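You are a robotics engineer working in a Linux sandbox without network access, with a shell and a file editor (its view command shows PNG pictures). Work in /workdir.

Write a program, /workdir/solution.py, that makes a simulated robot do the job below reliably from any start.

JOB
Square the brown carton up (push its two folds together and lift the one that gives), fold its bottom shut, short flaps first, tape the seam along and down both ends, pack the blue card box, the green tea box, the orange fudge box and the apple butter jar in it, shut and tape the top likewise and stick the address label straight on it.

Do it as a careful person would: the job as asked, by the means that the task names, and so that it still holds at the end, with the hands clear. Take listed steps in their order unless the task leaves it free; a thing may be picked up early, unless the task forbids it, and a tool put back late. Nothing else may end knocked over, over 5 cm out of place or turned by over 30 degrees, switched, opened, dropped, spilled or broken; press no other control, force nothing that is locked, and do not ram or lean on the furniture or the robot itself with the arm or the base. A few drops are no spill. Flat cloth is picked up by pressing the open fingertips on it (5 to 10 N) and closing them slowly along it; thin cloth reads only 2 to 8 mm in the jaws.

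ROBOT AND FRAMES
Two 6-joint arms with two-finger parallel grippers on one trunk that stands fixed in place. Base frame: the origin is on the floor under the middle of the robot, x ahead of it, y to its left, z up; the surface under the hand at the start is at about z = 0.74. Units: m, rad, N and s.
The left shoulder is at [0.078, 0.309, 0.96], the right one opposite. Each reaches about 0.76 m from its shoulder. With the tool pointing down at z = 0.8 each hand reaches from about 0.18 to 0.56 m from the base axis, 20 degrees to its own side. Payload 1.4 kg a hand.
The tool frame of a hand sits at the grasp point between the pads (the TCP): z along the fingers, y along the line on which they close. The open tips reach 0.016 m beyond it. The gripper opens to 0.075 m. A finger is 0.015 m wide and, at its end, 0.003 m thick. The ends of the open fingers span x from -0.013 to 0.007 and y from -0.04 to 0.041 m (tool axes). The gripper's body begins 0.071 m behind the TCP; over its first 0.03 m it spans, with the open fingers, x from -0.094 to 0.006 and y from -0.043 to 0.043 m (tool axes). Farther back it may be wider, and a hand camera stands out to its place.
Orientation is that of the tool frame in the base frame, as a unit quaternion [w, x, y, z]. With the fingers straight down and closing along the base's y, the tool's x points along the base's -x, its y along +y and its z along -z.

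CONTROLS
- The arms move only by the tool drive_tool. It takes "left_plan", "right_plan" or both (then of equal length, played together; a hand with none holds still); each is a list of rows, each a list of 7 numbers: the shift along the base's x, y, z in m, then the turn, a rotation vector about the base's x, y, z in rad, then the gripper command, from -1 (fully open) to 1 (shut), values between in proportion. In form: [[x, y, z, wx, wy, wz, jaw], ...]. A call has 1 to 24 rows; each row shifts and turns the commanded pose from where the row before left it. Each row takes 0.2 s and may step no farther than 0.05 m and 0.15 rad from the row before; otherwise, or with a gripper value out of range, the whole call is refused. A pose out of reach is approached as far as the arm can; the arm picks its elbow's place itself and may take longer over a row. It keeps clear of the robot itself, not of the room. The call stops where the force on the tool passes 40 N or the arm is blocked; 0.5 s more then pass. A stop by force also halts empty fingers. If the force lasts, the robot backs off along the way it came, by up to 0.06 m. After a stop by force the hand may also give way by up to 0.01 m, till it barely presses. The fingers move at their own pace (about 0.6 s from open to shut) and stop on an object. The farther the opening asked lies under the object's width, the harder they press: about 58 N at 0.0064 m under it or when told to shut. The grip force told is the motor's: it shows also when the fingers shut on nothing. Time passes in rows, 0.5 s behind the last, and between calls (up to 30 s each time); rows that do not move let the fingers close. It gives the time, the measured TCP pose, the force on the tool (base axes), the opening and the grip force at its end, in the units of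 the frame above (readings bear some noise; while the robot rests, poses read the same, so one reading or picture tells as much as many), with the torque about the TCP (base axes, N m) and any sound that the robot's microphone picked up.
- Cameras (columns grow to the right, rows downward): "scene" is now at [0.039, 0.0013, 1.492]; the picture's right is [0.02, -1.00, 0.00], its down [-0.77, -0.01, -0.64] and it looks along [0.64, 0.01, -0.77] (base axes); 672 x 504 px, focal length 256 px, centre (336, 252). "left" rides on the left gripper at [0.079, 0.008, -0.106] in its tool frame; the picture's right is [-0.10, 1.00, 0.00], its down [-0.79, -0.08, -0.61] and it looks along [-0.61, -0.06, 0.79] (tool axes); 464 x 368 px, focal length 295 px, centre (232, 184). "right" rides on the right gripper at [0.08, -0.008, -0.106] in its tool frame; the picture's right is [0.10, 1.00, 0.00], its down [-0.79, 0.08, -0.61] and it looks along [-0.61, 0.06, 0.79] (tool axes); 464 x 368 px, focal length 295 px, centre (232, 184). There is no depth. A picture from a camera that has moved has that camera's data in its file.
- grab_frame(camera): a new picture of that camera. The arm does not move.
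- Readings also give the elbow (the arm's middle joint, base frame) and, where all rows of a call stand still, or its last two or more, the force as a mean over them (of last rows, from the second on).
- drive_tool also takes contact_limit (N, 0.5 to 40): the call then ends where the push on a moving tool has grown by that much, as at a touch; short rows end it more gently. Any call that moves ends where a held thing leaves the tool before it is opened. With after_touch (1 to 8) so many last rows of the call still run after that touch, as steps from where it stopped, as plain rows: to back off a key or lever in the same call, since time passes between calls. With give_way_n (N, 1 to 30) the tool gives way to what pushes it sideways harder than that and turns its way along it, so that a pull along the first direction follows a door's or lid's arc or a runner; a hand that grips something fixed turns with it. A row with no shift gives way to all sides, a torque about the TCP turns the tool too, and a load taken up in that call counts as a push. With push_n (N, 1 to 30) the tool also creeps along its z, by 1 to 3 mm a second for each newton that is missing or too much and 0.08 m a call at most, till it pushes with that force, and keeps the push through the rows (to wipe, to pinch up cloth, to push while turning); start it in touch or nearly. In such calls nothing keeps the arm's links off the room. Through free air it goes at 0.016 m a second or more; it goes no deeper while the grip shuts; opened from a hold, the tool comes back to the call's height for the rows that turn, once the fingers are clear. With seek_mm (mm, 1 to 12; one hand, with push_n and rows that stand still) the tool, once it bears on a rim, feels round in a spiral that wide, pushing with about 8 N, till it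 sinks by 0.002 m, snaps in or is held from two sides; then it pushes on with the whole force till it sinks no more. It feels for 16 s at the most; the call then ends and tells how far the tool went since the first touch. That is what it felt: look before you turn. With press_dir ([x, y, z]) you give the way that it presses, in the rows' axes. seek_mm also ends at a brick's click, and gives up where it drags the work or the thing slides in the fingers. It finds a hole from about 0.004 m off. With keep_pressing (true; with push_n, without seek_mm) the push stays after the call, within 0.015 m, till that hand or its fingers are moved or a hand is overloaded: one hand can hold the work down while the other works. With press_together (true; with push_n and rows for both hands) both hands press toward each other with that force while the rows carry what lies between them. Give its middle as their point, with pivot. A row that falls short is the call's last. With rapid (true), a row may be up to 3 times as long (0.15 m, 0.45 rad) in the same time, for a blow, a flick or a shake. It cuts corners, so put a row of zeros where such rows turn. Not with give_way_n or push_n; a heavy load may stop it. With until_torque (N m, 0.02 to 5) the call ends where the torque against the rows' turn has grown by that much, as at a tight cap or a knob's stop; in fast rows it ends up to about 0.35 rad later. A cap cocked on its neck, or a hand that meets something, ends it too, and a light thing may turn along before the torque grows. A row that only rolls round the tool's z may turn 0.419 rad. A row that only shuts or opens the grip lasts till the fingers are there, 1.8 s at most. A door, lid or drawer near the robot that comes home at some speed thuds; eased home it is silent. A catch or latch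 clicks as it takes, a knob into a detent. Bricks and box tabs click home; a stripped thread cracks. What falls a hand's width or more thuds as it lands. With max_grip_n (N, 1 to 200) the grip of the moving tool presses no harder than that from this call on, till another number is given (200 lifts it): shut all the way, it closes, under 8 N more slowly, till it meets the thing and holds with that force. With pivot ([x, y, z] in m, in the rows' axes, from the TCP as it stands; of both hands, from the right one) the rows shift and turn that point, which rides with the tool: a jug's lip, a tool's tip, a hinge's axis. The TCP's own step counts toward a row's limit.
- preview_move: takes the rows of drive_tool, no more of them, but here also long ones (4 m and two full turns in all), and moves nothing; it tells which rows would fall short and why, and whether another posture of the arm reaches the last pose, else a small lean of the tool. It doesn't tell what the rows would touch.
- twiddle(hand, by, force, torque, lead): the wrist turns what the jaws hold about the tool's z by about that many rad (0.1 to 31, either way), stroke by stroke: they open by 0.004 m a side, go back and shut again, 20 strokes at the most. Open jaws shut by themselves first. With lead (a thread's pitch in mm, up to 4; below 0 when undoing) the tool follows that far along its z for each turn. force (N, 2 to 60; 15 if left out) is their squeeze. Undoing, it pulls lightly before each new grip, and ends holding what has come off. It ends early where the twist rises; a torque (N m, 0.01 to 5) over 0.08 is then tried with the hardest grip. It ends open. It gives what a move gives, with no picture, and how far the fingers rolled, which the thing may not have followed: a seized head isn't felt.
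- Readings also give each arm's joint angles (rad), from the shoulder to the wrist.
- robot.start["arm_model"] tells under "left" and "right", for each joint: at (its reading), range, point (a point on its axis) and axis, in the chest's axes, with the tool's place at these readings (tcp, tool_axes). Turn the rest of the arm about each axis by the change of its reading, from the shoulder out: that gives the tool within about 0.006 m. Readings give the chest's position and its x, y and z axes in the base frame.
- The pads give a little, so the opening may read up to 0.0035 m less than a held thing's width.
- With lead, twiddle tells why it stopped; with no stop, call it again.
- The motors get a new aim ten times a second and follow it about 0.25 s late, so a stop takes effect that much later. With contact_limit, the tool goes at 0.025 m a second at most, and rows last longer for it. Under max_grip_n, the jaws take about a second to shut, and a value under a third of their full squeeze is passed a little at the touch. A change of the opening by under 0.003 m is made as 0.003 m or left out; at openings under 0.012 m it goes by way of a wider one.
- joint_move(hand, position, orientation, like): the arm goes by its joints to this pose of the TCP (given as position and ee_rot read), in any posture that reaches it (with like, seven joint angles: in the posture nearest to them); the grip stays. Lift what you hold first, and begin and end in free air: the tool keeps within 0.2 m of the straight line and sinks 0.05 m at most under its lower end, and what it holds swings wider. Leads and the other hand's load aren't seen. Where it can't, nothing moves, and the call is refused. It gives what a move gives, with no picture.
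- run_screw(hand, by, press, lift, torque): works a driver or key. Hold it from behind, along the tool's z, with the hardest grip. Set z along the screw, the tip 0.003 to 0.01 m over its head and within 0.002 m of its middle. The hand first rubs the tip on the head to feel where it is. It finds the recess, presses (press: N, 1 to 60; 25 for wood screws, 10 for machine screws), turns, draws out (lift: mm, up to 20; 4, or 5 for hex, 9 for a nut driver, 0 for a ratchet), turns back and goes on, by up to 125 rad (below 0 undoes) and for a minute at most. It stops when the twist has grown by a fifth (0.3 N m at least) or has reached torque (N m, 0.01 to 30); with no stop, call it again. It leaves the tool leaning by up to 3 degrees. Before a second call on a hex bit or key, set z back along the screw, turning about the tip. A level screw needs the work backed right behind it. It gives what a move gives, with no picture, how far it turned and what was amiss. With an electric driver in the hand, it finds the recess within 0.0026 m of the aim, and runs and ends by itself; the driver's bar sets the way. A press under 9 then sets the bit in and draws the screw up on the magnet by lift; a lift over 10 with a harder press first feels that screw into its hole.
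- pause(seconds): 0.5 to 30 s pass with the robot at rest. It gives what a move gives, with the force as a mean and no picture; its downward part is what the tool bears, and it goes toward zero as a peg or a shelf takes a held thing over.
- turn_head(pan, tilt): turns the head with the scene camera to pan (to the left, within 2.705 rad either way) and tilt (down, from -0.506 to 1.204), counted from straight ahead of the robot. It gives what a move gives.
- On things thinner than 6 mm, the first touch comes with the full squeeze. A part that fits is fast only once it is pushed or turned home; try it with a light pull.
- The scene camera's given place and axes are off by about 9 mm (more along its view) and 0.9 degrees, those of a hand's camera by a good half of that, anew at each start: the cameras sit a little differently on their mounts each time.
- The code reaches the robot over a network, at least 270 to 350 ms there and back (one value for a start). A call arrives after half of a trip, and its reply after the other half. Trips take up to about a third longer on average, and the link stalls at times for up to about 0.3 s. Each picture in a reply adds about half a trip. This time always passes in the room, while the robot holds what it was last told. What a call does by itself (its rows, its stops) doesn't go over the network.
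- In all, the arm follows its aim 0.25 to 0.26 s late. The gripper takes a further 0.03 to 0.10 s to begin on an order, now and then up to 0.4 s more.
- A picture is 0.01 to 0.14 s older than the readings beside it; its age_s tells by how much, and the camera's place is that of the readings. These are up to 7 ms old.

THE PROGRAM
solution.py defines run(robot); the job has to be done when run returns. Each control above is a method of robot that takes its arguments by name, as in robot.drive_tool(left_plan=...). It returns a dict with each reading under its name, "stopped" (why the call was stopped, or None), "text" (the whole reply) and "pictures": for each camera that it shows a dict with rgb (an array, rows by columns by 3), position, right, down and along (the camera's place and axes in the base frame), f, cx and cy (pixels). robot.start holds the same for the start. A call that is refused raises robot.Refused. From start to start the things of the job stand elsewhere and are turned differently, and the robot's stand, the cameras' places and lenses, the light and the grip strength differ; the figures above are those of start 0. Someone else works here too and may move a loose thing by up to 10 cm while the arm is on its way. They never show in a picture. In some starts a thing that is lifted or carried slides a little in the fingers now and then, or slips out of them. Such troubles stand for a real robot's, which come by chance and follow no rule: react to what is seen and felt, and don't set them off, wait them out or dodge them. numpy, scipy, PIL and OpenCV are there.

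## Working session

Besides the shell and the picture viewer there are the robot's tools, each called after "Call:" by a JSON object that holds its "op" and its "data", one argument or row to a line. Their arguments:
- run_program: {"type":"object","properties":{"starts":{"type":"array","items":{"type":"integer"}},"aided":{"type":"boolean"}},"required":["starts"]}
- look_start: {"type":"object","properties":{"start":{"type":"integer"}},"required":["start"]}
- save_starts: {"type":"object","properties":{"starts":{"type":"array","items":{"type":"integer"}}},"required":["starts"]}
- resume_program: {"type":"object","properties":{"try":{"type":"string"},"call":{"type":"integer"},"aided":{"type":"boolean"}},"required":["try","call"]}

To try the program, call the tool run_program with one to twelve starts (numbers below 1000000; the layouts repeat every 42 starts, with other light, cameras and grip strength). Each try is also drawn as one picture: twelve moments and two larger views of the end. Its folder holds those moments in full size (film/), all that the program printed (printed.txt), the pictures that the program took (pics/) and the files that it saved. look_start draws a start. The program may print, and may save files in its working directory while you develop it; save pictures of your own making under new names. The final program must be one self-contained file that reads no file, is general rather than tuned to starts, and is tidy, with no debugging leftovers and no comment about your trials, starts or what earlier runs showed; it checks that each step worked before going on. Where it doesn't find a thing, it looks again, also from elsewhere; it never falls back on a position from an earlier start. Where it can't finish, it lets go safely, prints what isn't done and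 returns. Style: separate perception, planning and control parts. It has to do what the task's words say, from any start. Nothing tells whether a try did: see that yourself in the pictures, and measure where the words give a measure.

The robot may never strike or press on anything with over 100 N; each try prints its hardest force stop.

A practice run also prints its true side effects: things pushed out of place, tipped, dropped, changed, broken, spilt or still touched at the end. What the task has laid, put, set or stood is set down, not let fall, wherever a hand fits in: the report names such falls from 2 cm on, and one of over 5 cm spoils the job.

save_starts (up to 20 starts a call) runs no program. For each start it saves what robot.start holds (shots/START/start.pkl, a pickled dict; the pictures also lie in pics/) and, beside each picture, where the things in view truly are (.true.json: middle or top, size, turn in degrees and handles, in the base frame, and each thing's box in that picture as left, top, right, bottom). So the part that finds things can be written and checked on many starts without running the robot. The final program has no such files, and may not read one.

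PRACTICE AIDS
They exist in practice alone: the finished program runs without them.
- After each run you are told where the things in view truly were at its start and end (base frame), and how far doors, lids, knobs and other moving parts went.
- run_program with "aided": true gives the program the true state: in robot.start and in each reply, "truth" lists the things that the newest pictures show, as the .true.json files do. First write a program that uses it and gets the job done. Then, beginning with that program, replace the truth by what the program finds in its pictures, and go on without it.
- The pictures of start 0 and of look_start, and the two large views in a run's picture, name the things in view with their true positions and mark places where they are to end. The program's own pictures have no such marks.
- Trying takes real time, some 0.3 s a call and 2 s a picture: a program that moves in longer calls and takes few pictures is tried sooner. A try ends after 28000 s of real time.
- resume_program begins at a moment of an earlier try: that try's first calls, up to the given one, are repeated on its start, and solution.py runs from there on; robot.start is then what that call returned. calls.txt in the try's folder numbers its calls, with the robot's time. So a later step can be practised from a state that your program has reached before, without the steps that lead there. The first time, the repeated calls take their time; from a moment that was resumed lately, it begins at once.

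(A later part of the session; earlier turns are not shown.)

View /workdir/runs/095_start50/film.png

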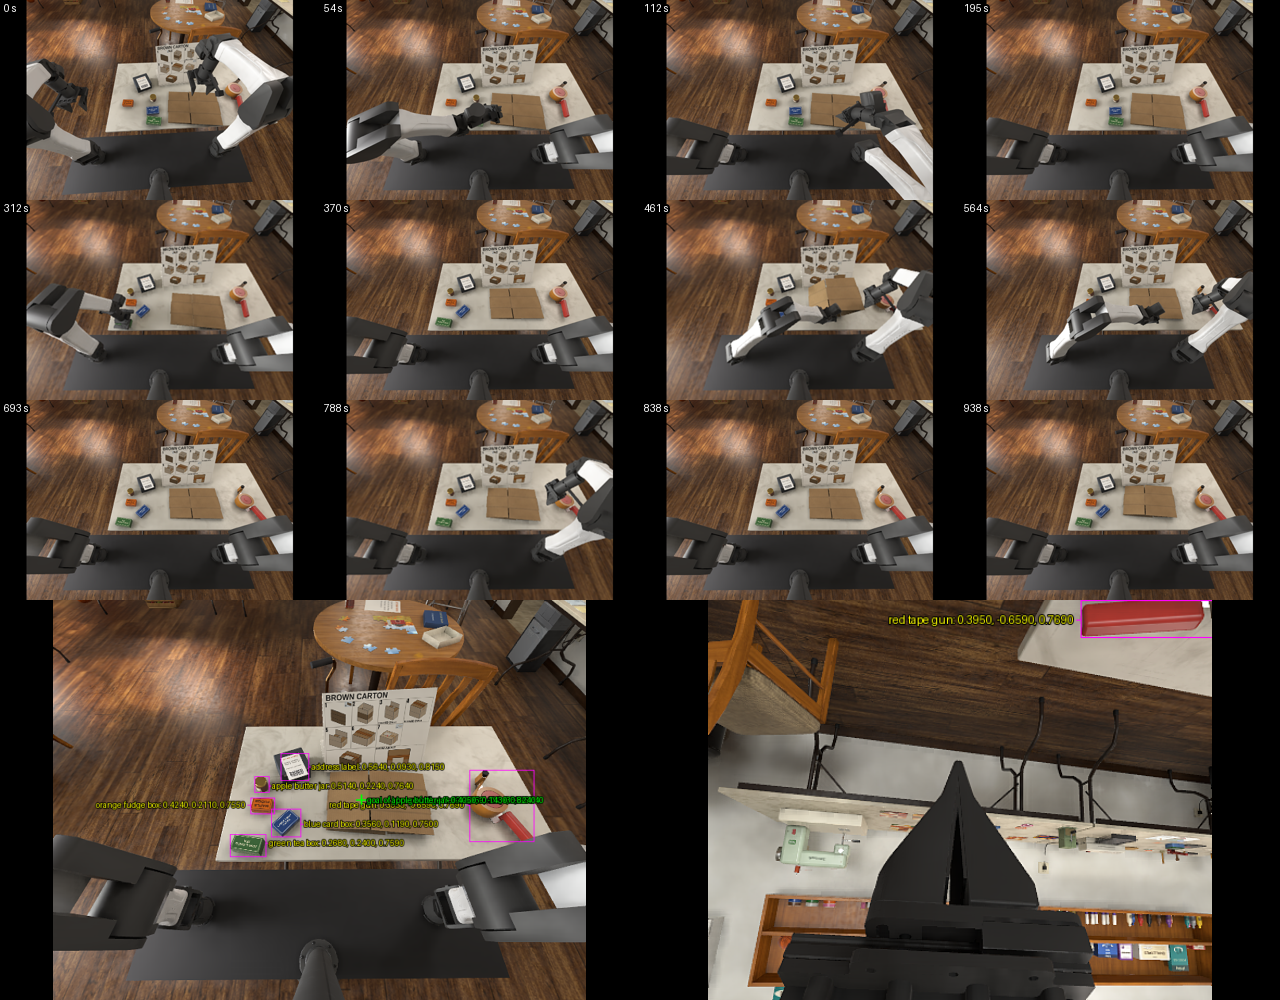

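```bash
cd /workdir && cat > t_tmp.py <<'E'
from core import *
import itertools
lead=-Carton.WALL/2-Carton.FLAP
def test(flat,lean,left,roll,y):
    turn=Rx(left)@tilted(lean,0,roll)
    P=[Path(LEFT,vectors(lead+np.array(a),y,h),turn,0,p).within(flat.frame) for a,h,p in ((-0.015,V(0.06,0.006,0),downward([0,0,12])),([.012],.003,downward(12)))]
    m=np.min([p.aims()[1].min(-1) for p in P],0)
    L=np.array([LEFT.leeway(p.aims()[0]).min(-1) for p in P])
    T=Table(.15,-.2,0).boxes()
    cl=np.min([Room([],T).clearance(LEFT,p.joints()[0],0,None,p.aims()[0]).min(-1) for p in P],0)
    # overlap with the flaps' plane
    ce,ra=LEFT.balls(P[1].joints()[0][:,0]); loc=flat.frame.local(ce)
    n=len(HAND)
    over=(loc[:,8:n,0]+ra[8:n]-(lead+.012)).max(-1)
    return m,L,cl,over
lean,left,roll,y=choices((30,26,22),(0,-10,-20,-30,-40,-48,-56,-64),(-130,-110,-90,-70,-50,50,70,90,110),(-.06,-.04,-0.02,0.005,0.025))
for x,yy,yaw in [(.425,-.19,0),(.41,-.19,0),(.39,-.19,0),(.39,-.15,0),(.39,-.10,0),(.39,-.25,0),(.39,-.15,-10),(.39,-.15,-20),(.39,-.15,10),(.37,-.15,0),(.37,-.15,-10)]:
    m,L,cl,over=test(Carton(x,yy,yaw),lean,left,roll,y)
    ok=(m>.03)&(cl>0)
    i=np.flatnonzero(ok); i=i[np.argsort(over[i]-cl[i]*.3)][:3]
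    print(x,yy,yaw,ok.sum(),*['| %d %d %d %.3f m%.2f cl%.0f (%.0f) ov%.0f'%(lean[k,0],left[k,0],roll[k,0],y[k,0],m[k],cl[k]*1e3,L[1,k]*1e3,over[k]*1e3) for k in i])
m,L,cl,over=test(Carton(.45,-.17,0),lean,left,roll,y)
for l in (30,26,22): print(l,[(int(r),round(over[(lean[:,0]==l)&(left[:,0]==-30)&(roll[:,0]==r)][0]*1e3)) for r in np.unique(roll)])
E
OMP_NUM_THREADS=1 python t_tmp.py
```

```text
0.425 -0.19 0 18 | 26 0 -90 0.025 m0.07 cl0 (17) ov-1 | 22 -20 -90 0.025 m0.82 cl6 (21) ov7 | 22 -30 -90 0.025 m1.14 cl5 (24) ov7
0.41 -0.19 0 0
0.39 -0.19 0 0
0.39 -0.15 0 0
0.39 -0.1 0 0
0.39 -0.25 0 0
0.39 -0.15 -10 0
0.39 -0.15 -20 19 | 22 -40 -90 0.025 m0.67 cl2 (26) ov7 | 22 -48 -90 0.025 m0.60 cl1 (24) ov7 | 26 -40 -70 0.025 m0.66 cl9 (29) ov22
0.39 -0.15 10 0
0.37 -0.15 0 0
0.37 -0.15 -10 0
30 [(-130, 0), (-110, -12), (-90, -8), (-70, 14), (-50, 30), (50, 30), (70, 14), (90, -8), (110, -12)]
26 [(-130, 9), (-110, -5), (-90, -1), (-70, 22), (-50, 39), (50, 39), (70, 22), (90, -1), (110, -5)]
22 [(-130, 18), (-110, 2), (-90, 7), (-70, 30), (-50, 47), (50, 47), (70, 30), (90, 7), (110, 2)]
```

```bash
cd /workdir; cat e_job.py e_tmp.py build.py | head -60; cat src/75_eye.py
```

```text
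import builtins
def print(*a,**k):
    s=' '.join(map(str,a)); open('log.txt','a').write(s+'\n')
    if PEEK or FINE or s[0] not in ' #': builtins.print(*(['@%d'%ROBOT.n] if s[0] not in ' #' else []),s[:700])
class DevEye(Eye):
    def thing(s,thing,view=None):
        try: seen=Eye.thing(s,thing,view)
        except Setback: seen=None
        t=true_thing(ROBOT.truth,thing)
        if t and (seen is None or seen.apart(t)>.006 or abs(wrapped(seen.yaw-t.yaw,180))>4 and not getattr(t,'round',0)): print(' ~',thing.name[:5],diff(seen,t))
        if seen is None and not(ORACLE and t): raise Setback('not seen')
        return t if ORACLE and t else seen
    def carton(s,shapes,view=None,**free):
        try: seen=Eye.carton(s,shapes,view,**free)
        except Setback: seen=None
        t,e=true_carton(ROBOT.truth,replace(shapes[0],shear=seen.shear) if seen and free else shapes[0])
        if t: print(' C',brief(t),'res%.0f'%(e*1000) if e>.004 else '','~',diff(seen,t),'s%.0f'%seen.shear if seen and free else '')
        if seen is None and not(ORACLE and t): raise Setback('not seen')
        if ORACLE and t:
            like=seen if seen and seen.standing==t.standing else shapes[0]
            s.scene.carton=replace(like,x=t.x,y=t.y,yaw=t.yaw,standing=t.standing,shear=t.shear if free else like.shear)
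        return s.scene.carton
    def confirm(s,thing,arm=None):
        try: Eye.confirm(s,thing,arm); moved=False
        except Setback: moved=True
        t,e=true_carton(ROBOT.truth,thing) if isinstance(thing,Carton) else (true_thing(ROBOT.truth,thing),0)
        if moved or t and t.apart(thing)>.006: print(' c',ROBOT.n,thing.name[:6],'MOVED' if moved else '',diff(t,thing),'res%.0f'%(e*1000) if e>.004 else '')
        if (moved if not(ORACLE and t) else t.apart(thing)>.014): raise Setback('moved')
    def gun_grasp(s,before):
        g=Eye.gun_grasp(s,before); print(' grasp',(g.origin-GUN_GRASP.origin)[0]*1000//1,np.degrees(turn_between(GUN_GRASP.axes,g.axes)[1])//1); return g
def peek(d,tag,arms):
    ROBOT.grab_frame(camera='scene'); S=ROBOT.job.scene; t,e=true_carton(ROBOT.truth,S.carton); W=S.carton.frame.axes
    o=' '.join(a.name[0]+str(np.int32(np.round(W.T@d.error(a)*1000))).replace(' ',',').replace(',,',',').replace(',,',',').replace('[,','[') for a in arms)
    print('  ',ROBOT.n,tag,o,(brief(t) if e<.012 else TILT) if t else '','res%.0f'%(e*1000) if t and .012>e>.004 else '',*extra(d),*(d.heard-{''})); 
def extra(d):
    T=ROBOT.truth; S=ROBOT.job.scene; rim=S.carton.rim
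    if d.load[RIGHT] and 'red tape gun' in T and d.key[RIGHT].spot[0]>.1:
        t=T['red tape gun']; G=d.pose(RIGHT).axes@GUN_GRASP.axes.T; v=V(*t['centre'])-t['handles'][0]; a=G@V(.0935,.017,0); G=turn_of(np.cross(a,v)/length(a)/length(v))@G
        c=true_carton(T,S.carton)[0]; rim=c.rim if c else rim; p=rim.local(V(*t['centre'])+G@V(.1405,-.0495,0))
        yield 'roller %d,%d,%d'%tuple(p*1000)+' off %d,%d,%d'%tuple(1000*rim.axes.T@(rim.place(p)-d.where(RIGHT,d.key[RIGHT].spot)))
    if ROBOT.note.startswith('pack'):
        t=T.get(ROBOT.note[9:])
        if t: yield 'good %d,%d,%d'%tuple(1000*S.carton.frame.local(V(*t['centre'])))+' y%d t%d'%(wrapped(t['yaw']-S.carton.yaw-90,180),t['tilt'])
    if ROBOT.note.startswith('stick') and 'address label' in T:
        t=T['address label']; yield 'label %d,%d,%d'%tuple(1000*rim.local(V(*t['centre'])))+' y%d t%d'%(wrapped(t['yaw']-S.carton.yaw,180),t['tilt'])
def on(names): return any(ROBOT.note.startswith(k) for k in names.split(',') if k)
_follow,_command=Driver.follow,Driver.command
def follow(s,*paths,**k):
    import sys
    line=sys._getframe(1); s.inside=True
    try: _follow(s,*paths,**k)
    finally:
        s.inside=False
        if on(PEEK) and line.f_code.co_name!='relax': peek(s,([n for n,v in line.f_locals.items() if v is paths[0]]+['.'])[0],[p.arm for p in paths])
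def command(s,paths,**k):
    _command(s,paths,**k)
    if on(FINE) and getattr(s,'inside',0): peek(s,'-',[p.arm for p in paths])
Driver.follow,Driver.command=follow,command
class DevJob(Job):
    def attempt(s,name,step):
class Eye:
    """Takes the pictures and keeps the scene up to date."""

    HEAD = ((0, 1.05), (-0.4, 0.95), (0.4, 0.95))

    def __init__(self, driver):
        self.driver = driver
        self.calibration = Calibration()
        self.scene = self.head = self.latest = None
        self.doubted = {}

    def picture(self, camera):
        return self.driver.call('grab_frame', camera=camera)['pictures'][camera]

    def view(self, head=HEAD[0]):
        """A new view by the scene camera, in which the robot counts as not seen."""
        if head != self.head:
            self.driver.call('turn_head', pan=head[0], tilt=head[1])
            self.head = head
        picture = self.picture('scene')
        self.mount = Camera.of(picture)
        view = self.latest = View(self.calibration.camera(self.mount), picture['rgb'])
        view.hidden |= view.mask([PLATFORM.corners()], 2)
        for arm in ARMS:
            view.hide(*arm.balls(self.driver.joints(arm), self.driver.gap(arm)))
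        return view

    def hand_view(self, arm):
        picture = self.picture(arm.name)
        camera, read, true = Camera.of(picture), self.driver.read_pose(arm), self.driver.pose(arm)
        view = View(replace(camera, origin=true.place(read.local(camera.origin)),
                            axes=true.axes @ read.axes.T @ camera.axes), picture['rgb'])
        centres, radii = arm.balls(self.driver.joints(arm), self.driver.gap(arm))
        view.hide(centres[:len(HAND) - 5], radii[:len(HAND) - 5] - 0.004)
        return view

    def find(self, name, finder, view):
        """What the finder finds in the given view or, failing that, in new ones."""
        for head in (None, *self.HEAD):
            if thing := finder(self.view(head) if head else view):
                return thing
        raise Setback(f'the {name} is not to be seen')

    def calibrate(self):
        """Show each fingertip to the scene camera in the postures that tell most."""
        driver, calibration, empty = self.driver, self.calibration, self.view()
        table = self.find('table', find_table, empty)
        leaflet = self.find('leaflet', lambda view: find_leaflet(view, table), empty)
        room = Room([table.frame.box((0, -0.7, 0), (0.7, 0.7, 0.075)), *leaflet.boxes()], [])
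        empty.hidden |= ~empty.mask(table.hulls())
        for arm in ARMS:
            postures, seen = showing_postures(arm, empty, room.beside(driver.here(other(arm)))), 0
            while seen < 8 and len(postures):
                joints = postures[np.linalg.det(calibration.doubt(self.mount, arm, postures)).argmax()]
                postures = postures[length(postures - joints) > 0.4]
                driver.travel(posture(arm, joints), room)
                view, sighting = self.view(), (self.mount, arm, driver.joints(arm))
                reach = int(3.5 * np.sqrt(calibration.doubt(*sighting).diagonal().max())) + 2
                if (pixel := find_fingertip(view, empty, driver.pose(arm), reach)) is not None:
                    calibration.add(pixel, *sighting)
                    seen += 1
            driver.travel(posture(arm, Arm.PARKED), room)

    def survey(self):
        view = self.view()
        table = self.find('table', find_table, view)
        leaflet = self.find('leaflet', lambda view: find_leaflet(view, table), view)
        scene = self.scene = Scene(table, leaflet, brown_print(view, leaflet))
        scene.feeder = self.thing(Feeder(0, 0, 0), view)
        scene.gun = self.thing(Gun(0, 0, 0), view)
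        scene.goods = {good.name: self.thing(good, view) for good in GOODS}
        self.carton([Carton(0.45, -0.15, 0)], view=view)
        return scene

    def thing(self, thing, view=None):
        """Where a good, the feeder or the gun is now."""
        scene, carton = self.scene, self.scene.carton

        def finder(view):
            covered = view.mask(scene.leaflet.hulls() + ([carton.mouth()] if carton and carton.standing else []))
            return find_thing(view, thing, lambda place: scene.table.inset(place) > 0 and not covered[view.pixels(place)])
        return self.find(thing.name, finder, view or self.view())

    def carton(self, shapes, view=None, **free):
        self.scene.carton = self.find('carton', lambda view: find_carton(view, self.scene, shapes, free),
                                      view or self.view())
        return self.scene.carton

    def confirm(self, thing, arm=None):
        """Make sure, with the hands at it, that a thing has not been moved; by a hand's camera if one is named.

        A doubt is not raised again about a thing that a clear look has since found at the same place.
        """
        view, most = (self.hand_view(arm), 0.018) if arm else (self.view(), 0.014)
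        before = self.doubted.pop(thing.name, None)
        if has_moved(view, self.scene, thing, most) and not (before and before.apart(thing) < 0.005):
            self.doubted[thing.name] = thing
            raise Setback(f'the {thing.name} seems to have been moved')

    def gun_grasp(self, before):
        """The right tool's frame in that of the gun that it holds."""
        gun = find_held_gun(self.view(), before, HeldGun(self.driver.pose(RIGHT), GUN_GRASP))
        if not gun:
            raise Setback('the tape gun is not to be seen in the hand')
        return gun.grasp
```

```bash
cd /workdir && cat > e_leaf.py <<'E'
def run(robot):
    job=Job(robot); d=job.driver; job.park(); v=job.eye.view(); table=find_table(v); leaf=find_leaflet(v,table); print(table,leaf)
    room=Room([table.frame.box((0,-.7,0),(.7,.7,.03)),*leaf.boxes()],[])
    board=leaf.frame.child(NIL,Ry(leaf.LEAN))
    path=Path(RIGHT,board.at(0,0,.06)+np.outer((-.06,-.02),(1,0,0)),tilted(35))
    d.travel(path,room); d.follow(path); d.settle(RIGHT)
    for k in range(16):
        d.follow(path[-1:].shifted(V(.004*(k+1),0,0)))
        print(k,(leaf.frame.local(d.where(RIGHT))*1e3).round(),(d.error(RIGHT)*1e3).round(),d.reading['right_force'],d.heard)
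        if d.error(RIGHT)[0]>.022: break
    d.relax(RIGHT); d.follow(path[:1]); d.travel(posture(RIGHT,Arm.PARKED),room)
    v=job.eye.view(); print(find_leaflet(v,table))
E
python build.py e_leaf.py; cat build.py
```

```text
"""build.py [dev_file [RUN STEP] [NAME=value ..]] : solution.py = src parts (+ dev hook, + checkpoint of an earlier run)"""
import sys,glob,base64,pickle
code=''.join(open(f).read() for f in sorted(glob.glob('/workdir/src/[0-9]*.py')))
open('/workdir/core.py','w').write(code+'\n\n'+open('/workdir/src/hook.py').read())
sets=[a for a in sys.argv[1:] if '=' in a]; args=[a for a in sys.argv[1:] if '=' not in a]
if args:
    code+='\n\n'+open('/workdir/src/hook.py').read()+open(args[0]).read()+'\n'+'\n'.join(sets)+'\n'
    if len(args)>1:
        d=sorted(glob.glob('/workdir/runs/%s*'%args[1]))[-1]; C=pickle.load(open(d+'/checks.pkl','rb'))
        name,=[k for k in C if k.startswith(args[2])]
        n,blob=C[name]; code+='\nCHECK=(%r,%d,%r)\n'%(name,n,base64.b64encode(blob).decode()); print('resume',d.split('/')[-1],'call',n,len(blob))
open('/workdir/solution.py','w').write(code); compile(code,'s','exec')
```

Call:
{"op": "run_program", "data": {
  "starts": [17],
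  "aided": true
}}

```text
start 17: the program ran to its end; ended at 44 s after 27 calls; force stops 0; side effects: none; picture: runs/096_start17/film.png
truly, at the start (base frame, m): brown carton middle [0.307, -0.047, 0.742], turned -78.0 degrees; blue card box middle [0.371, 0.151, 0.75], turned -139.0 degrees; brown carton inside top [0.264, -0.057, 0.823], turned -78.0 degrees; green tea box middle [0.259, 0.286, 0.759], turned 43.0 degrees; orange fudge box middle [0.418, 0.27, 0.755], turned 51.0 degrees; apple butter jar middle [0.521, 0.251, 0.764], turned 12.0 degrees; address label middle [0.485, 0.134, 0.815], turned -100.0 degrees; brown carton left wall middle [0.301, -0.018, 0.748], turned to 2.0 degrees (shut 90.0, open 0.0); brown carton left bottom flap middle [0.216, -0.036, 0.748], turned to 0.0 degrees (shut 90.0, open 0.0); brown carton front bottom flap middle [0.218, -0.066, 0.742], turned to 0.0 degrees (shut 90.0, open 0.0); brown carton left top flap middle [0.387, 0.0, 0.748], turned to 0.0 degrees (shut 90.0, open 0.0); brown carton front top flap middle [0.397, -0.028, 0.742], turned to 0.0 degrees (shut 90.0, open 0.0); brown carton back wall middle [0.34, -0.204, 0.751], turned to 178.0 degrees (shut 90.0, open 0.0); brown carton back bottom flap middle [0.251, -0.223, 0.751], turned to 0.0 degrees (shut 90.0, open 0.0); label feeder middle [0.51, 0.13, 0.777], turned -100.0 degrees; brown carton back top flap middle [0.43, -0.185, 0.751], turned to 0.0 degrees (shut 90.0, open 0.0)
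truly, at the end (base frame, m): brown carton middle [0.307, -0.047, 0.742], turned -78.0 degrees; blue card box middle [0.371, 0.151, 0.75], turned -139.0 degrees; brown carton inside top [0.264, -0.057, 0.823], turned -78.0 degrees; green tea box middle [0.259, 0.286, 0.759], turned 43.0 degrees; orange fudge box middle [0.418, 0.27, 0.755], turned 51.0 degrees; apple butter jar middle [0.521, 0.251, 0.764], turned 12.0 degrees; address label middle [0.485, 0.134, 0.815], turned -100.0 degrees
truly, parts that move: brown carton left wall turns from 90 (shut) to 0 (open) degrees: 2 at the start, 2 to 2 on the way, 2 at the end; brown carton left bottom flap turns from 90 (shut) to 0 (open) degrees: 0 at the start, 0 to 0 on the way, 0 at the end; brown carton front bottom flap turns from 90 (shut) to 0 (open) degrees: 0 at the start, 0 to 0 on the way, 0 at the end; brown carton left top flap turns from 90 (shut) to 0 (open) degrees: 0 at the start, 0 to 0 on the way, 0 at the end; brown carton front top flap turns from 90 (shut) to 0 (open) degrees: 0 at the start, 0 to 0 on the way, 0 at the end; brown carton back wall turns from 90 (shut) to 0 (open) degrees: 178 at the start, 178 to 178 on the way, 178 at the end; brown carton back bottom flap turns from 90 (shut) to 0 (open) degrees: 0 at the start, 0 to 0 on the way, 0 at the end; brown carton back top flap turns from 90 (shut) to 0 (open) degrees: 0 at the start, 0 to 0 on the way, 0 at the end
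Table(x=np.float64(0.17813475132147175), y=np.float64(-0.21683657515836335), yaw=np.float64(2.0110202102389723)) Leaflet(x=np.float64(0.532261511988529), y=np.float64(-0.2311700200297712), yaw=np.float64(-4.8028118960554815))
0 [11. -1. 52.] [ 1. -0.  1.] [-2.1, 0.3, 0.3] {''}
1 [16. -0. 53.] [ 0. -1.  0.] [-4.5, -0.3, -0.5] {''}
2 [20.  1. 53.] [ 1. -1. -0.] [-3.0, 0.3, -0.3] {''}
3 [24. -0. 53.] [ 0. -0.  0.] [-7.7, -0.8, 0.5] {''}
4 [29.  0. 53.] [-1. -0.  0.] [-4.9, 0.0, 1.4] {''}
5 [31.  1. 53.] [ 1. -1. -0.] [-4.7, -0.4, 0.9] {''}
6 [36.  2. 55.] [ 0. -1. -2.] [-2.6, -1.0, 0.9] {''}
7 [41.  2. 56.] [-1. -1. -3.] [-3.6, -0.6, 1.4] {''}
8 [45.  3. 57.] [-1. -1. -4.] [-3.4, -0.2, 1.7] {''}
9 [49.  4. 58.] [-1. -2. -5.] [-3.1, 0.3, 1.9] {''}
10 [53.  5. 57.] [-1. -3. -4.] [-3.6, -0.1, 2.1] {''}
11 [58.  5. 59.] [-2. -3. -6.] [-3.1, 0.1, 2.0] {''}
12 [62.  6. 60.] [-3. -3. -7.] [-3.4, -0.1, 1.7] {''}
13 [67.  6. 61.] [-3. -3. -8.] [-3.8, 0.2, 2.3] {''}
14 [70.  7. 60.] [-2. -4. -7.] [-3.2, 0.0, 1.2] {''}
15 [75.  7. 61.] [-3. -3. -8.] [-4.1, -0.2, 3.1] {''}
Leaflet(x=np.float64(0.5719098303700678), y=np.float64(-0.22970219800192881), yaw=np.float64(-5.6858992426429715))
```

```bash
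cd /workdir
OMP_NUM_THREADS=1 python t_fold.py 095 far; OMP_NUM_THREADS=1 python t_fold.py 095 near
```

```text
42 bot 284: -73/12 -15/48 -14/60 -10/56 -6/58 2/57 6/57 14/57 23/58 32/58 56/61 60/62 59/61 60/61 61/59 66/54 75/51 84/48 86/55 89/57 94/62 94/61 94/61(-26) 
42 top 697: -16/48 -14/62 -9/57 -1/55 2/55 9/54 14/55 19/56 28/57 46/57 73/73 86/93 85/89 75/78 79/83 78/80(+5) 29/124(+5) 
42 top 739: -15/60 -17/58(+10) -17/59(+18) -17/57(+27) -7/53(+40) -11/53(+49) -16/56(+58) -17/57(+63) -3/52(+63) 0/48(+64) -17/58(+66) -24/63(+65) -19/60(+67) -16/55(+69) -11/52(+70) -21/54(+69) -26/74(+67) -25/72(+68) -17/58(+68) -8/53(+68) 1/55(+68) 8/55(+68) 18/59(+68) 17/58(+68) 13/57(+68) 22/58(+68) 40/63(+67) 36/58(+68) 32/57(+68) 41/57(+68) 53/59(+68) 64/58(+68) 73/57(+68) 85/59(+68) 85/57(+68) 84/56(+68) 85/58(+68) 87/60(+68) 93/63(+68) 94/63(+72) 94/63(+40)
44 bot 267: -61/11 -15/48 -14/61 -10/59 -3/57 1/56 6/55 11/54 20/57 30/57 48/58 77/71 84/75 77/62 68/53 68/53 71/52 78/51 83/56 89/58 93/60 93/60(+5) 93/60(-25) 
44 top 671: -15/48 -16/60 -13/53 -3/54 1/55 5/55 14/55 22/54 36/54 49/54 64/67 67/72 70/70 68/63 68/53 69/48 69/48 72/50 86/54 90/61 92/60 92/57 92/58(-25)
46 bot 342: -14/50 -13/59 -10/57 -7/56 0/57 5/57 12/56 23/56 29/55 43/55 65/60 70/63 71/63 70/63 75/62 75/60 75/56 72/55 72/51 79/49 82/55 85/57 90/57 90/56 90/56(-25)
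47 bot 308: -15/49 -15/59 -12/57 -1/55 2/55 9/56 13/56 22/57 31/60 47/61 60/62 88/71 87/73 86/61 80/56 79/53 80/49 81/50 87/54 93/60 93/60 93/60(-25)
51 bot 302: -15/50 -16/59 -11/53 -4/53 1/54 7/55 14/54 21/56 36/57 44/57 71/78 81/79 74/60 65/53 65/51 67/47 70/50 72/55 82/54 88/56 92/61 91/62 91/62(-25) 
51 top 738: -37/9 -13/45 -15/58 -10/59 -1/57 2/57 7/58 12/56 17/57 18/56 33/56 49/58 76/78 82/88 81/87 79/83 80/86 81/86(+7) 33/128(+6) 
51 top 782: -13/64 -15/53(+10) -11/50(+17) -16/53(+27) -6/50(+39) -5/52(+51) -14/57(+58) -14/59(+65) -18/61(+64) -15/61(+65) -18/60(+68) -18/59(+69) -19/57(+70) -19/57(+70) -16/60(+69) -16/58(+69) -15/52(+69) -9/51(+65) 3/56(+68) 13/57(+68) 8/58(+67) 17/58(+68) 14/57(+68) 24/58(+68) 29/57(+68) 38/59(+68) 46/58(+68) 57/57(+68) 66/62(+68) 75/57(+68) 84/55(+68) 86/55(+68) 94/60(+68) 94/60(+70) 94/60(+39)
52 bot 326: -40/10 -15/49 -15/58 -10/53 0/55 4/57 9/56 15/56 20/57 33/58 48/61 58/62 89/77 88/74 85/61 78/54 76/52 78/49 81/52 89/57 94/60 94/60 94/60(-24) 
52 top 754: -13/55 -14/57 -12/53 -6/53 -2/52 5/52 14/53 22/54 36/54 48/55 62/59 88/100 88/99 83/75 82/72 84/73 84/72 35/118 35/118(-38) -51/249(-38) 10/193(-38) 
52 top 798: -15/62 -15/60(+9) 3/49(+18) -7/50(+27) -11/52(+40) -24/62(+50) -24/62(+59) -24/61(+64) -11/57(+63) -14/59(+64) -19/60(+67) -18/60(+68) -14/55(+71) -16/55(+72) -15/52(+73) -18/63(+69) -17/61(+69) -15/57(+69) -9/54(+68) 2/53(+68) 14/54(+69) 9/55(+69) 17/59(+69) 14/56(+68) 24/55(+68) 32/58(+69) 42/59(+69) 49/66(+68) 59/59(+69) 58/57(+68) 54/56(+69) 58/59(+69) 70/57(+69) 82/55(+69) 88/56(+68) 90/57(+69) 96/61(+68) 95/61(+71) 95/61(+40)
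53 bot 447: -16/53 -14/58 -12/55 -5/56 1/56 5/57 13/58 19/55 34/56 53/59 79/77 82/74 73/58 66/55 64/51 68/50 72/53 79/51 83/55 88/56 92/60 92/61 92/61(-26) 
53 top 850: -16/44 -15/57 -10/59 -2/57 3/57 8/57 11/56 15/55 19/55 37/57 48/58 74/74 87/85 85/90 77/78 80/77 80/78(+5) 41/143(+5) 
53 top 879: -16/61 -16/61(+10) -15/59(+17) -16/59(+28) -15/58(+40) -15/59(+51) -16/58(+58) -16/57(+64) -2/51(+64) 0/45(+65) -6/47(+66) -11/49(+66) -14/51(+67) -19/57(+69) -24/64(+71) -26/66(+72) -23/66(+67) -22/65(+67) -16/59(+67) -9/53(+64) 1/53(+66) 15/56(+66) 11/55(+66) 5/55(+66) 14/57(+66) 28/57(+66) 26/58(+66) 22/57(+66) 29/57(+66) 37/58(+66) 45/60(+66) 58/60(+66) 64/57(+66) 73/55(+66) 84/53(+67) 85/52(+67) 92/58(+67) 92/58(+70) 92/58(+41)
54 bot 326: -48/14 -16/47 -16/59 -11/55 -4/55 1/55 8/55 12/54 20/55 37/56 59/68 71/84 68/80 63/75 64/77 64/77(+8) 34/152(+8) 
54 bot 368: -16/58 -16/58(+10) -14/57(+18) -14/56(+29) -15/56(+39) -14/56(+50) -16/56(+59) -18/59(+66) -12/55(+64) -16/54(+66) -14/57(+67) -19/57(+67) -19/59(+69) -13/57(+71) -16/55(+73) -17/55(+73) -22/63(+69) -21/63(+70) -16/56(+70) -8/55(+69) 0/57(+69) 9/57(+69) 15/59(+69) 15/59(+70) 12/58(+70) 17/59(+69) 27/58(+70) 36/56(+70) 53/65(+70) 64/56(+70) 59/52(+70) 51/57(+70) 59/58(+70) 71/58(+70) 84/56(+69) 81/56(+70) 90/56(+69) 92/57(+69) 97/58(+69) 97/59(+74) 97/61(+42)
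56 bot 275: -69/13 -18/47 -14/59 -11/57 -6/57 0/57 4/57 13/56 29/61 33/59 40/61 58/62 89/77 88/68 87/57 81/53 80/50 80/50 89/56 96/57 95/58 95/58(-25) 
56 top 715: -17/46 -12/61 -11/56 -2/55 1/56 7/56 12/56 17/55 17/55 20/56 37/57 54/60 77/83 83/91 81/86 72/77 75/80 75/80(+5) 27/131(+6) 
56 top 759: -16/60 -16/59(+11) -24/62(+18) -23/62(+29) -19/60(+40) -10/54(+51) -10/54(+58) -8/53(+65) -4/52(+64) -6/54(+64) -22/59(+68) -25/62(+70) -23/61(+71) -22/59(+74) -24/58(+73) -16/57(+71) -16/56(+70) -14/55(+70) -8/55(+69) 2/55(+69) 13/57(+70) 9/56(+70) 17/56(+69) 14/56(+69) 20/58(+70) 29/58(+69) 38/58(+69) 47/59(+70) 55/57(+70) 66/60(+70) 75/55(+70) 84/51(+70) 85/51(+69) 91/61(+69) 91/62(+74) 91/62(+41)
57 bot 298: -68/12 -16/49 -15/58 -11/58 -6/58 0/57 6/59 14/59 21/57 31/58 48/58 64/60 89/78 89/70 87/59 80/56 78/50 79/48 81/51 89/55 95/60 95/59 95/59(-27)
42 bot 263: -19/65 -10/60 -1/65 2/64 7/65 16/63 25/51 26/52 25/52 26/53 36/57 47/56 58/57 59/57 66/57 69/55 70/52 78/52 92/48 96/47 97/46 
42 top 680: -19/65 -10/60 -1/64 2/64 8/63(-5) 16/62 27/60(-6) 37/60 48/59 58/58 58/56 68/53 82/48 94/45 97/44 97/44 98/44(+5)
44 bot 248: -18/65 -9/59 0/65 3/65 8/66 17/68 26/65 36/50 37/48 37/54 47/57 58/58 58/58 65/58 66/58 72/57 85/52 99/46 100/46 
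44 top 654: -19/65 -11/61 -1/63 2/63 8/64 14/59 25/57 38/57 49/58 60/56 60/56 69/53 82/50 92/47(+6) 94/45 94/45 94/45(+5)
46 bot 268: -20/65 -10/61 -1/65 2/64 8/62 16/61 26/54 38/47 38/49 38/49 38/51 45/54(+8) 59/46(+9) 60/46(+8) 60/47(+7) 60/47(+7) 65/49(+9) 151/40 151/40 150/38 148/38 143/37 147/38(+5) 147/38 
46 bot 320: -19/66 -10/60 0/66 3/66 9/66 16/63 25/56 37/46 37/49 37/51(+5) 35/57 46/58 57/61 59/60 59/60 59/58 66/58 74/54 85/51 100/47 101/46 102/45
47 bot 290: -19/65 -10/60 -1/62 2/63 7/63 17/65 25/66 37/66 46/65 54/65 56/64 56/60 65/57 76/52 94/46 98/45 98/45 97/45
51 bot 280: -20/66 -11/60 -3/63 2/62 7/65 15/58 23/52 25/53 26/54 37/55 48/56 63/54 63/54 60/54 65/55 66/53 80/48 96/45 95/45 103/45 102/45 102/45 
51 top 720: -19/63 -10/59 -1/63(+6) 3/65(+6) 7/65 17/66 27/68 36/68 44/67 46/67 47/66 47/66 54/61 66/56 78/51 89/47 96/44 96/44
52 bot 308: -18/64 -9/60 -1/62 2/63 7/63 16/65 25/62 36/62 47/62 57/61 67/56 85/46 87/46 87/46 87/46 93/46 96/45 97/44 
52 top 733: -20/65 -9/60 -2/63 3/63 8/64 17/64 27/63(-5) 37/64 48/64 49/63 54/67 54/66 54/65 54/64 60/62 62/61 73/55 88/49 98/45 98/44 98/45(+5)
53 bot 424: -19/65 -10/61 -1/65 3/64 8/65 16/58 26/56 37/51(+6) 37/51(+5) 37/52 46/47(+5) 47/49 47/52 57/54 70/52 84/50 87/49 87/48 85/48 89/48(+5) 95/46 97/45 97/45 
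53 top 826: -19/65 -10/61 -1/65 3/64 8/64 12/52 13/53 15/57 24/54 26/59(-5) 36/57(-5) 48/57(-5) 60/53 61/53 61/50 72/48 82/46(+5) 97/43(+7) 96/44 96/43 95/43 98/43 99/42 98/42(+5)
54 bot 306: -18/67 -10/62 -1/64 1/63 7/63 15/56 24/52 25/52 26/52 26/58 37/67 45/66 46/66 57/63 57/61 64/55(+5) 83/48 93/46(+6) 100/44 99/44
56 bot 252: -20/65 -10/59 -1/64 3/63 7/64 16/62 24/57 35/50 36/50 36/51 37/54 47/54 59/53 69/51 72/51 72/51 72/51 81/50 95/48 95/47 95/46 97/45 98/45 
56 top 647: -19/65 -11/60 0/66 3/65 7/65 13/56(-5) 18/36(-6) 19/38(-6) 20/40 28/101 28/102 28/102 
56 top 690: -20/66 -11/62 0/66(-5) 5/71(-5) 5/68(-6) 8/64(-5) 14/53 14/54 15/59 24/57 36/57(-5) 48/55(-6) 58/54(-5) 59/55(-6) 60/53(-5) 72/48 89/42 88/42 88/42 88/42 94/43 94/44 99/43 99/43 99/43
57 bot 277: -19/65 -10/58 -2/62 2/64 7/63 16/65 25/58 36/43 36/43 37/45 38/45 47/50 59/52 71/53 73/53 72/52 71/52 76/53(+7) 83/55(+6) 94/48 98/47(+5)
```

```bash
cd /workdir && cat > t_fold2.py <<'E'
"""t_fold2.py RUN START lo hi near|far : angle/lever + force normal/outward"""
import dv,pickle,sys
from core import *
run=sys.argv[1]
for spec in sys.argv[2:]:
  st,lo,hi,kind=spec.split(':'); lo,hi=int(lo),int(hi)
  for _,L in dv.logs(run,st): pass
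  e=[e for e in L if 'state' in e and e['n']<lo][-1]; v,S=dv.view_of(e); F=S.carton.rim; print(spec)
  for n,name,r,note in pickle.load(open(f'runs/{run}_start{st}/calls.pkl','rb')):
    if not lo<=n<=hi or name!='drive_tool': continue
    P={a:Frame(*a.chain(dv.joints(r,a))[:2]) for a in ARMS}
    pr=F.local(P[RIGHT].place(V(0,-.0375,.016)))*1e3; pl=F.local(P[LEFT].place(V(0,.028,.016)))*1e3
    fr,fl=(-F.axes.T@r[a.name+'_force'] for a in (RIGHT,LEFT))
    s,p,f,h,g=(1,pr,fr,pl,fl) if kind=='near' else (-1,pl,fl,pr,fr)
    u,w=81.7+s*p[0],p[2]; a=np.arctan2(u,w); N=s*f[0]*np.cos(a)-f[2]*np.sin(a); T=s*f[0]*np.sin(a)+f[2]*np.cos(a)
    print(n,'%d/%d y%d N%.1f T%.1f Y%.1f M%.2f'%(np.degrees(a),np.hypot(u,w),p[1],N,T,f[1],N*np.hypot(u,w)/1e3),'| hold %d,%d,%d'%tuple(h),'F %d,%d,%d'%tuple(g))
E
OMP_NUM_THREADS=1 python t_fold2.py 095 42:700:713:far 57:300:318:far 56:718:731:far 46:270:286:near 57:279:297:near 56:649:658:near
```

```text
42:700:713:far
700 -1/55 y58 N2.8 T0.1 Y2.8 M0.15 | hold -37,4,-6 F 1,-4,-14
701 2/55 y59 N4.5 T0.5 Y3.9 M0.25 | hold -36,5,-5 F 4,-2,-14
702 9/54 y59 N2.8 T1.2 Y2.0 M0.16 | hold -36,4,-5 F 5,-3,-14
703 14/55 y58 N4.6 T0.8 Y-1.2 M0.26 | hold -37,3,-5 F 4,-5,-13
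704 19/56 y58 N9.3 T2.9 Y9.4 M0.52 | hold -37,3,-5 F 4,-3,-16
705 28/57 y58 N8.1 T4.8 Y3.7 M0.46 | hold -37,3,-5 F 6,-4,-14
706 46/57 y59 N7.7 T2.4 Y3.0 M0.44 | hold -37,3,-5 F 3,-5,-10
707 73/73 y67 N5.3 T-0.4 Y1.1 M0.39 | hold -36,3,-4 F 3,-5,-13
708 86/93 y81 N4.7 T-3.1 Y-1.1 M0.44 | hold -36,3,-5 F 3,-5,-12
709 85/89 y81 N3.4 T-2.8 Y2.6 M0.30 | hold -39,3,-8 F 0,-4,-12
710 75/78 y69 N0.3 T-6.0 Y-3.2 M0.02 | hold -40,-1,-8 F -5,-2,-11
711 79/83 y71 N-3.8 T0.3 Y0.3 M-0.32 | hold -39,-1,-7 F 0,-2,-12
712 78/80 y70 N-1.2 T-0.3 Y0.1 M-0.09 | hold -32,-3,5 F 1,0,0
713 29/124 y116 N-0.8 T1.3 Y0.8 M-0.10 | hold -32,-3,5 F 1,0,-1
57:300:318:far
300 -15/58 y61 N-2.9 T3.3 Y-3.4 M-0.17 | hold -35,2,-6 F 0,-3,-10
301 -11/58 y59 N0.8 T-0.3 Y-1.0 M0.05 | hold -38,3,-11 F 0,-2,-14
302 -6/58 y58 N3.8 T-1.0 Y3.0 M0.22 | hold -37,3,-10 F 0,-2,-12
303 0/57 y57 N5.5 T0.2 Y1.4 M0.32 | hold -37,3,-10 F 3,-2,-12
304 6/59 y56 N4.6 T1.3 Y2.5 M0.27 | hold -38,2,-9 F 4,-3,-12
305 14/59 y56 N5.8 T2.0 Y-2.0 M0.34 | hold -38,2,-9 F 8,-3,-11
306 21/57 y58 N4.9 T0.7 Y-1.0 M0.28 | hold -39,1,-9 F 7,-4,-13
307 31/58 y58 N9.1 T1.2 Y4.1 M0.54 | hold -38,0,-8 F 6,-4,-12
308 48/58 y59 N8.6 T1.0 Y6.0 M0.51 | hold -38,0,-8 F 5,-4,-12
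309 64/60 y62 N8.8 T1.8 Y2.5 M0.53 | hold -38,0,-8 F 5,-3,-12
310 89/78 y77 N5.3 T-0.9 Y-3.1 M0.41 | hold -35,2,-6 F 2,-3,-10
311 89/70 y77 N4.3 T-0.4 Y1.9 M0.30 | hold -35,2,-6 F 0,-4,-10
312 87/59 y74 N4.0 T0.5 Y3.2 M0.24 | hold -35,2,-6 F -1,-2,-10
313 80/56 y68 N-0.9 T0.1 Y-0.4 M-0.05 | hold -35,3,-7 F 0,0,-11
314 78/50 y62 N4.8 T-0.1 Y2.1 M0.24 | hold -35,2,-6 F 0,-1,-12
315 79/48 y58 N4.2 T1.5 Y4.2 M0.20 | hold -35,4,-6 F 0,0,-11
316 81/51 y58 N3.0 T2.1 Y1.3 M0.15 | hold -35,3,-6 F 0,-2,-11
317 89/55 y60 N7.3 T-0.6 Y-0.4 M0.40 | hold -36,2,-6 F -1,1,-11
318 95/60 y65 N15.3 T1.6 Y-1.5 M0.93 | hold -36,2,-6 F 0,-1,-11
56:718:731:far
718 -2/55 y59 N2.2 T-0.2 Y5.4 M0.12 | hold -38,2,-6 F 0,-4,-11
719 1/56 y59 N3.6 T0.2 Y4.6 M0.20 | hold -38,2,-7 F 1,-3,-9
720 7/56 y59 N1.2 T1.6 Y-2.9 M0.07 | hold -38,1,-6 F 5,-3,-11
721 12/56 y60 N6.6 T-0.6 Y2.4 M0.37 | hold -38,1,-6 F 3,-3,-11
722 17/55 y59 N9.5 T-2.5 Y1.5 M0.53 | hold -38,1,-6 F 2,-2,-10
723 17/55 y59 N4.8 T1.1 Y-3.5 M0.27 | hold -38,0,-6 F 4,-2,-10
724 20/56 y59 N9.2 T4.7 Y5.3 M0.52 | hold -38,1,-5 F 3,-3,-11
725 37/57 y60 N7.3 T1.8 Y1.3 M0.42 | hold -38,0,-6 F 5,-2,-11
726 54/60 y62 N7.4 T3.3 Y3.2 M0.45 | hold -37,0,-6 F 3,-1,-9
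727 77/83 y70 N5.1 T-0.8 Y-0.4 M0.43 | hold -37,0,-5 F 3,-1,-12
728 83/91 y76 N2.7 T-2.0 Y-0.1 M0.25 | hold -37,1,-6 F 1,-3,-9
729 81/86 y74 N1.9 T-5.8 Y-2.1 M0.17 | hold -39,0,-8 F -2,-2,-9
730 72/77 y68 N1.2 T-9.0 Y-5.3 M0.09 | hold -40,0,-9 F -2,-3,-9
731 75/80 y71 N-1.2 T-2.4 Y-2.5 M-0.10 | hold -38,-1,-7 F 0,-1,-11
46:270:286:near
270 -1/65 y31 N-1.3 T-2.0 Y0.8 M-0.09 | hold 90,73,-16 F 0,1,-11
271 2/64 y28 N0.4 T-0.9 Y-1.7 M0.03 | hold 89,72,-15 F -2,2,-11
272 8/62 y30 N4.0 T1.0 Y1.4 M0.25 | hold 89,73,-17 F -4,1,-12
273 16/61 y28 N5.8 T1.9 Y1.6 M0.36 | hold 93,74,-16 F -2,1,-12
274 26/54 y28 N4.9 T1.3 Y-1.8 M0.27 | hold 94,74,-16 F -5,1,-11
275 38/47 y24 N7.4 T6.7 Y-1.0 M0.35 | hold 94,75,-17 F -5,1,-12
276 38/49 y24 N7.8 T8.2 Y0.4 M0.39 | hold 95,75,-17 F -4,0,-11
277 38/49 y23 N4.9 T4.3 Y2.7 M0.24 | hold 96,75,-17 F -4,-4,-12
278 38/51 y23 N4.3 T6.2 Y0.9 M0.22 | hold 96,76,-17 F -4,-1,-13
279 45/54 y22 N8.1 T2.2 Y0.3 M0.44 | hold 101,77,-17 F -4,-2,-13
280 59/46 y14 N8.0 T2.3 Y0.1 M0.37 | hold 102,77,-18 F -6,0,-12
281 60/46 y13 N9.6 T8.8 Y1.8 M0.45 | hold 101,78,-19 F -10,-1,-13
282 60/47 y13 N9.3 T10.1 Y2.6 M0.45 | hold 100,77,-18 F -11,0,-12
283 60/47 y13 N9.5 T7.9 Y2.1 M0.45 | hold 100,77,-18 F -10,0,-12
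284 65/49 y11 N13.7 T10.0 Y0.3 M0.67 | hold 102,78,-19 F -12,1,-11
285 151/40 y11 N-0.1 T7.1 Y0.7 M-0.00 | hold 89,74,-19 F -7,2,-11
286 151/40 y10 N0.3 T-0.7 Y0.4 M0.01 | hold 90,75,-19 F -3,0,-13
57:279:297:near
279 -2/62 y29 N0.9 T3.5 Y0.6 M0.06 | hold 85,80,-18 F -1,0,-11
280 2/64 y30 N-0.5 T-2.4 Y0.4 M-0.03 | hold 84,80,-18 F -1,0,-11
281 7/63 y28 N2.0 T-2.9 Y-2.4 M0.13 | hold 83,79,-17 F -3,1,-11
282 16/65 y27 N5.7 T1.6 Y1.0 M0.37 | hold 85,80,-17 F -3,0,-11
283 25/58 y26 N7.0 T0.7 Y1.0 M0.41 | hold 87,81,-19 F -2,-2,-13
284 36/43 y23 N7.6 T2.5 Y0.1 M0.32 | hold 89,82,-18 F -5,0,-10
285 36/43 y22 N7.9 T5.0 Y1.8 M0.34 | hold 88,81,-18 F -6,0,-12
286 37/45 y23 N8.1 T3.3 Y2.0 M0.36 | hold 88,82,-19 F -7,0,-12
287 38/45 y23 N9.3 T4.9 Y0.5 M0.43 | hold 88,83,-19 F -9,-2,-12
288 47/50 y22 N11.8 T5.2 Y0.9 M0.59 | hold 90,83,-19 F -10,0,-10
289 59/52 y23 N11.0 T5.0 Y-0.6 M0.58 | hold 89,82,-18 F -9,1,-11
290 71/53 y21 N11.8 T2.8 Y-2.3 M0.63 | hold 90,83,-19 F -9,2,-10
291 73/53 y20 N9.9 T6.5 Y-2.4 M0.53 | hold 89,83,-20 F -9,4,-9
292 72/52 y19 N7.1 T3.8 Y-1.5 M0.37 | hold 90,84,-21 F -4,6,-10
293 71/52 y18 N5.2 T2.5 Y-3.2 M0.27 | hold 90,84,-20 F -6,5,-9
294 76/53 y10 N8.9 T2.4 Y-3.9 M0.48 | hold 93,83,-19 F -3,4,-11
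295 83/55 y4 N10.0 T0.5 Y-4.8 M0.55 | hold 92,82,-20 F -3,6,-10
296 94/48 y4 N9.0 T-0.3 Y-5.2 M0.43 | hold 87,79,-19 F 0,5,-9
297 98/47 y3 N10.3 T0.9 Y-4.0 M0.48 | hold 91,74,-7 F 1,0,0
56:649:658:near
649 0/66 y30 N-2.1 T-0.8 Y0.2 M-0.14 | hold 85,71,-17 F 0,5,-10
650 3/65 y30 N5.1 T1.2 Y0.9 M0.33 | hold 85,69,-16 F 0,3,-9
651 7/65 y30 N4.0 T-0.3 Y-0.1 M0.26 | hold 82,69,-17 F -1,4,-9
652 13/56 y29 N5.3 T-1.9 Y0.7 M0.30 | hold 80,70,-18 F -4,5,-9
653 18/36 y26 N8.9 T0.0 Y-0.5 M0.32 | hold 79,71,-19 F -4,3,-11
654 19/38 y25 N4.9 T7.4 Y-1.8 M0.19 | hold 80,71,-17 F -4,4,-10
655 20/40 y25 N8.6 T3.8 Y1.3 M0.35 | hold 82,70,-16 F 0,0,-11
656 28/101 y33 N2.2 T1.2 Y0.5 M0.23 | hold 82,70,-16 F -3,2,-10
657 28/103 y35 N1.9 T1.6 Y1.0 M0.20 | hold 86,61,-2 F 0,0,0
658 28/102 y34 N0.7 T1.5 Y0.2 M0.07 | hold 86,61,-2 F 0,0,0
```

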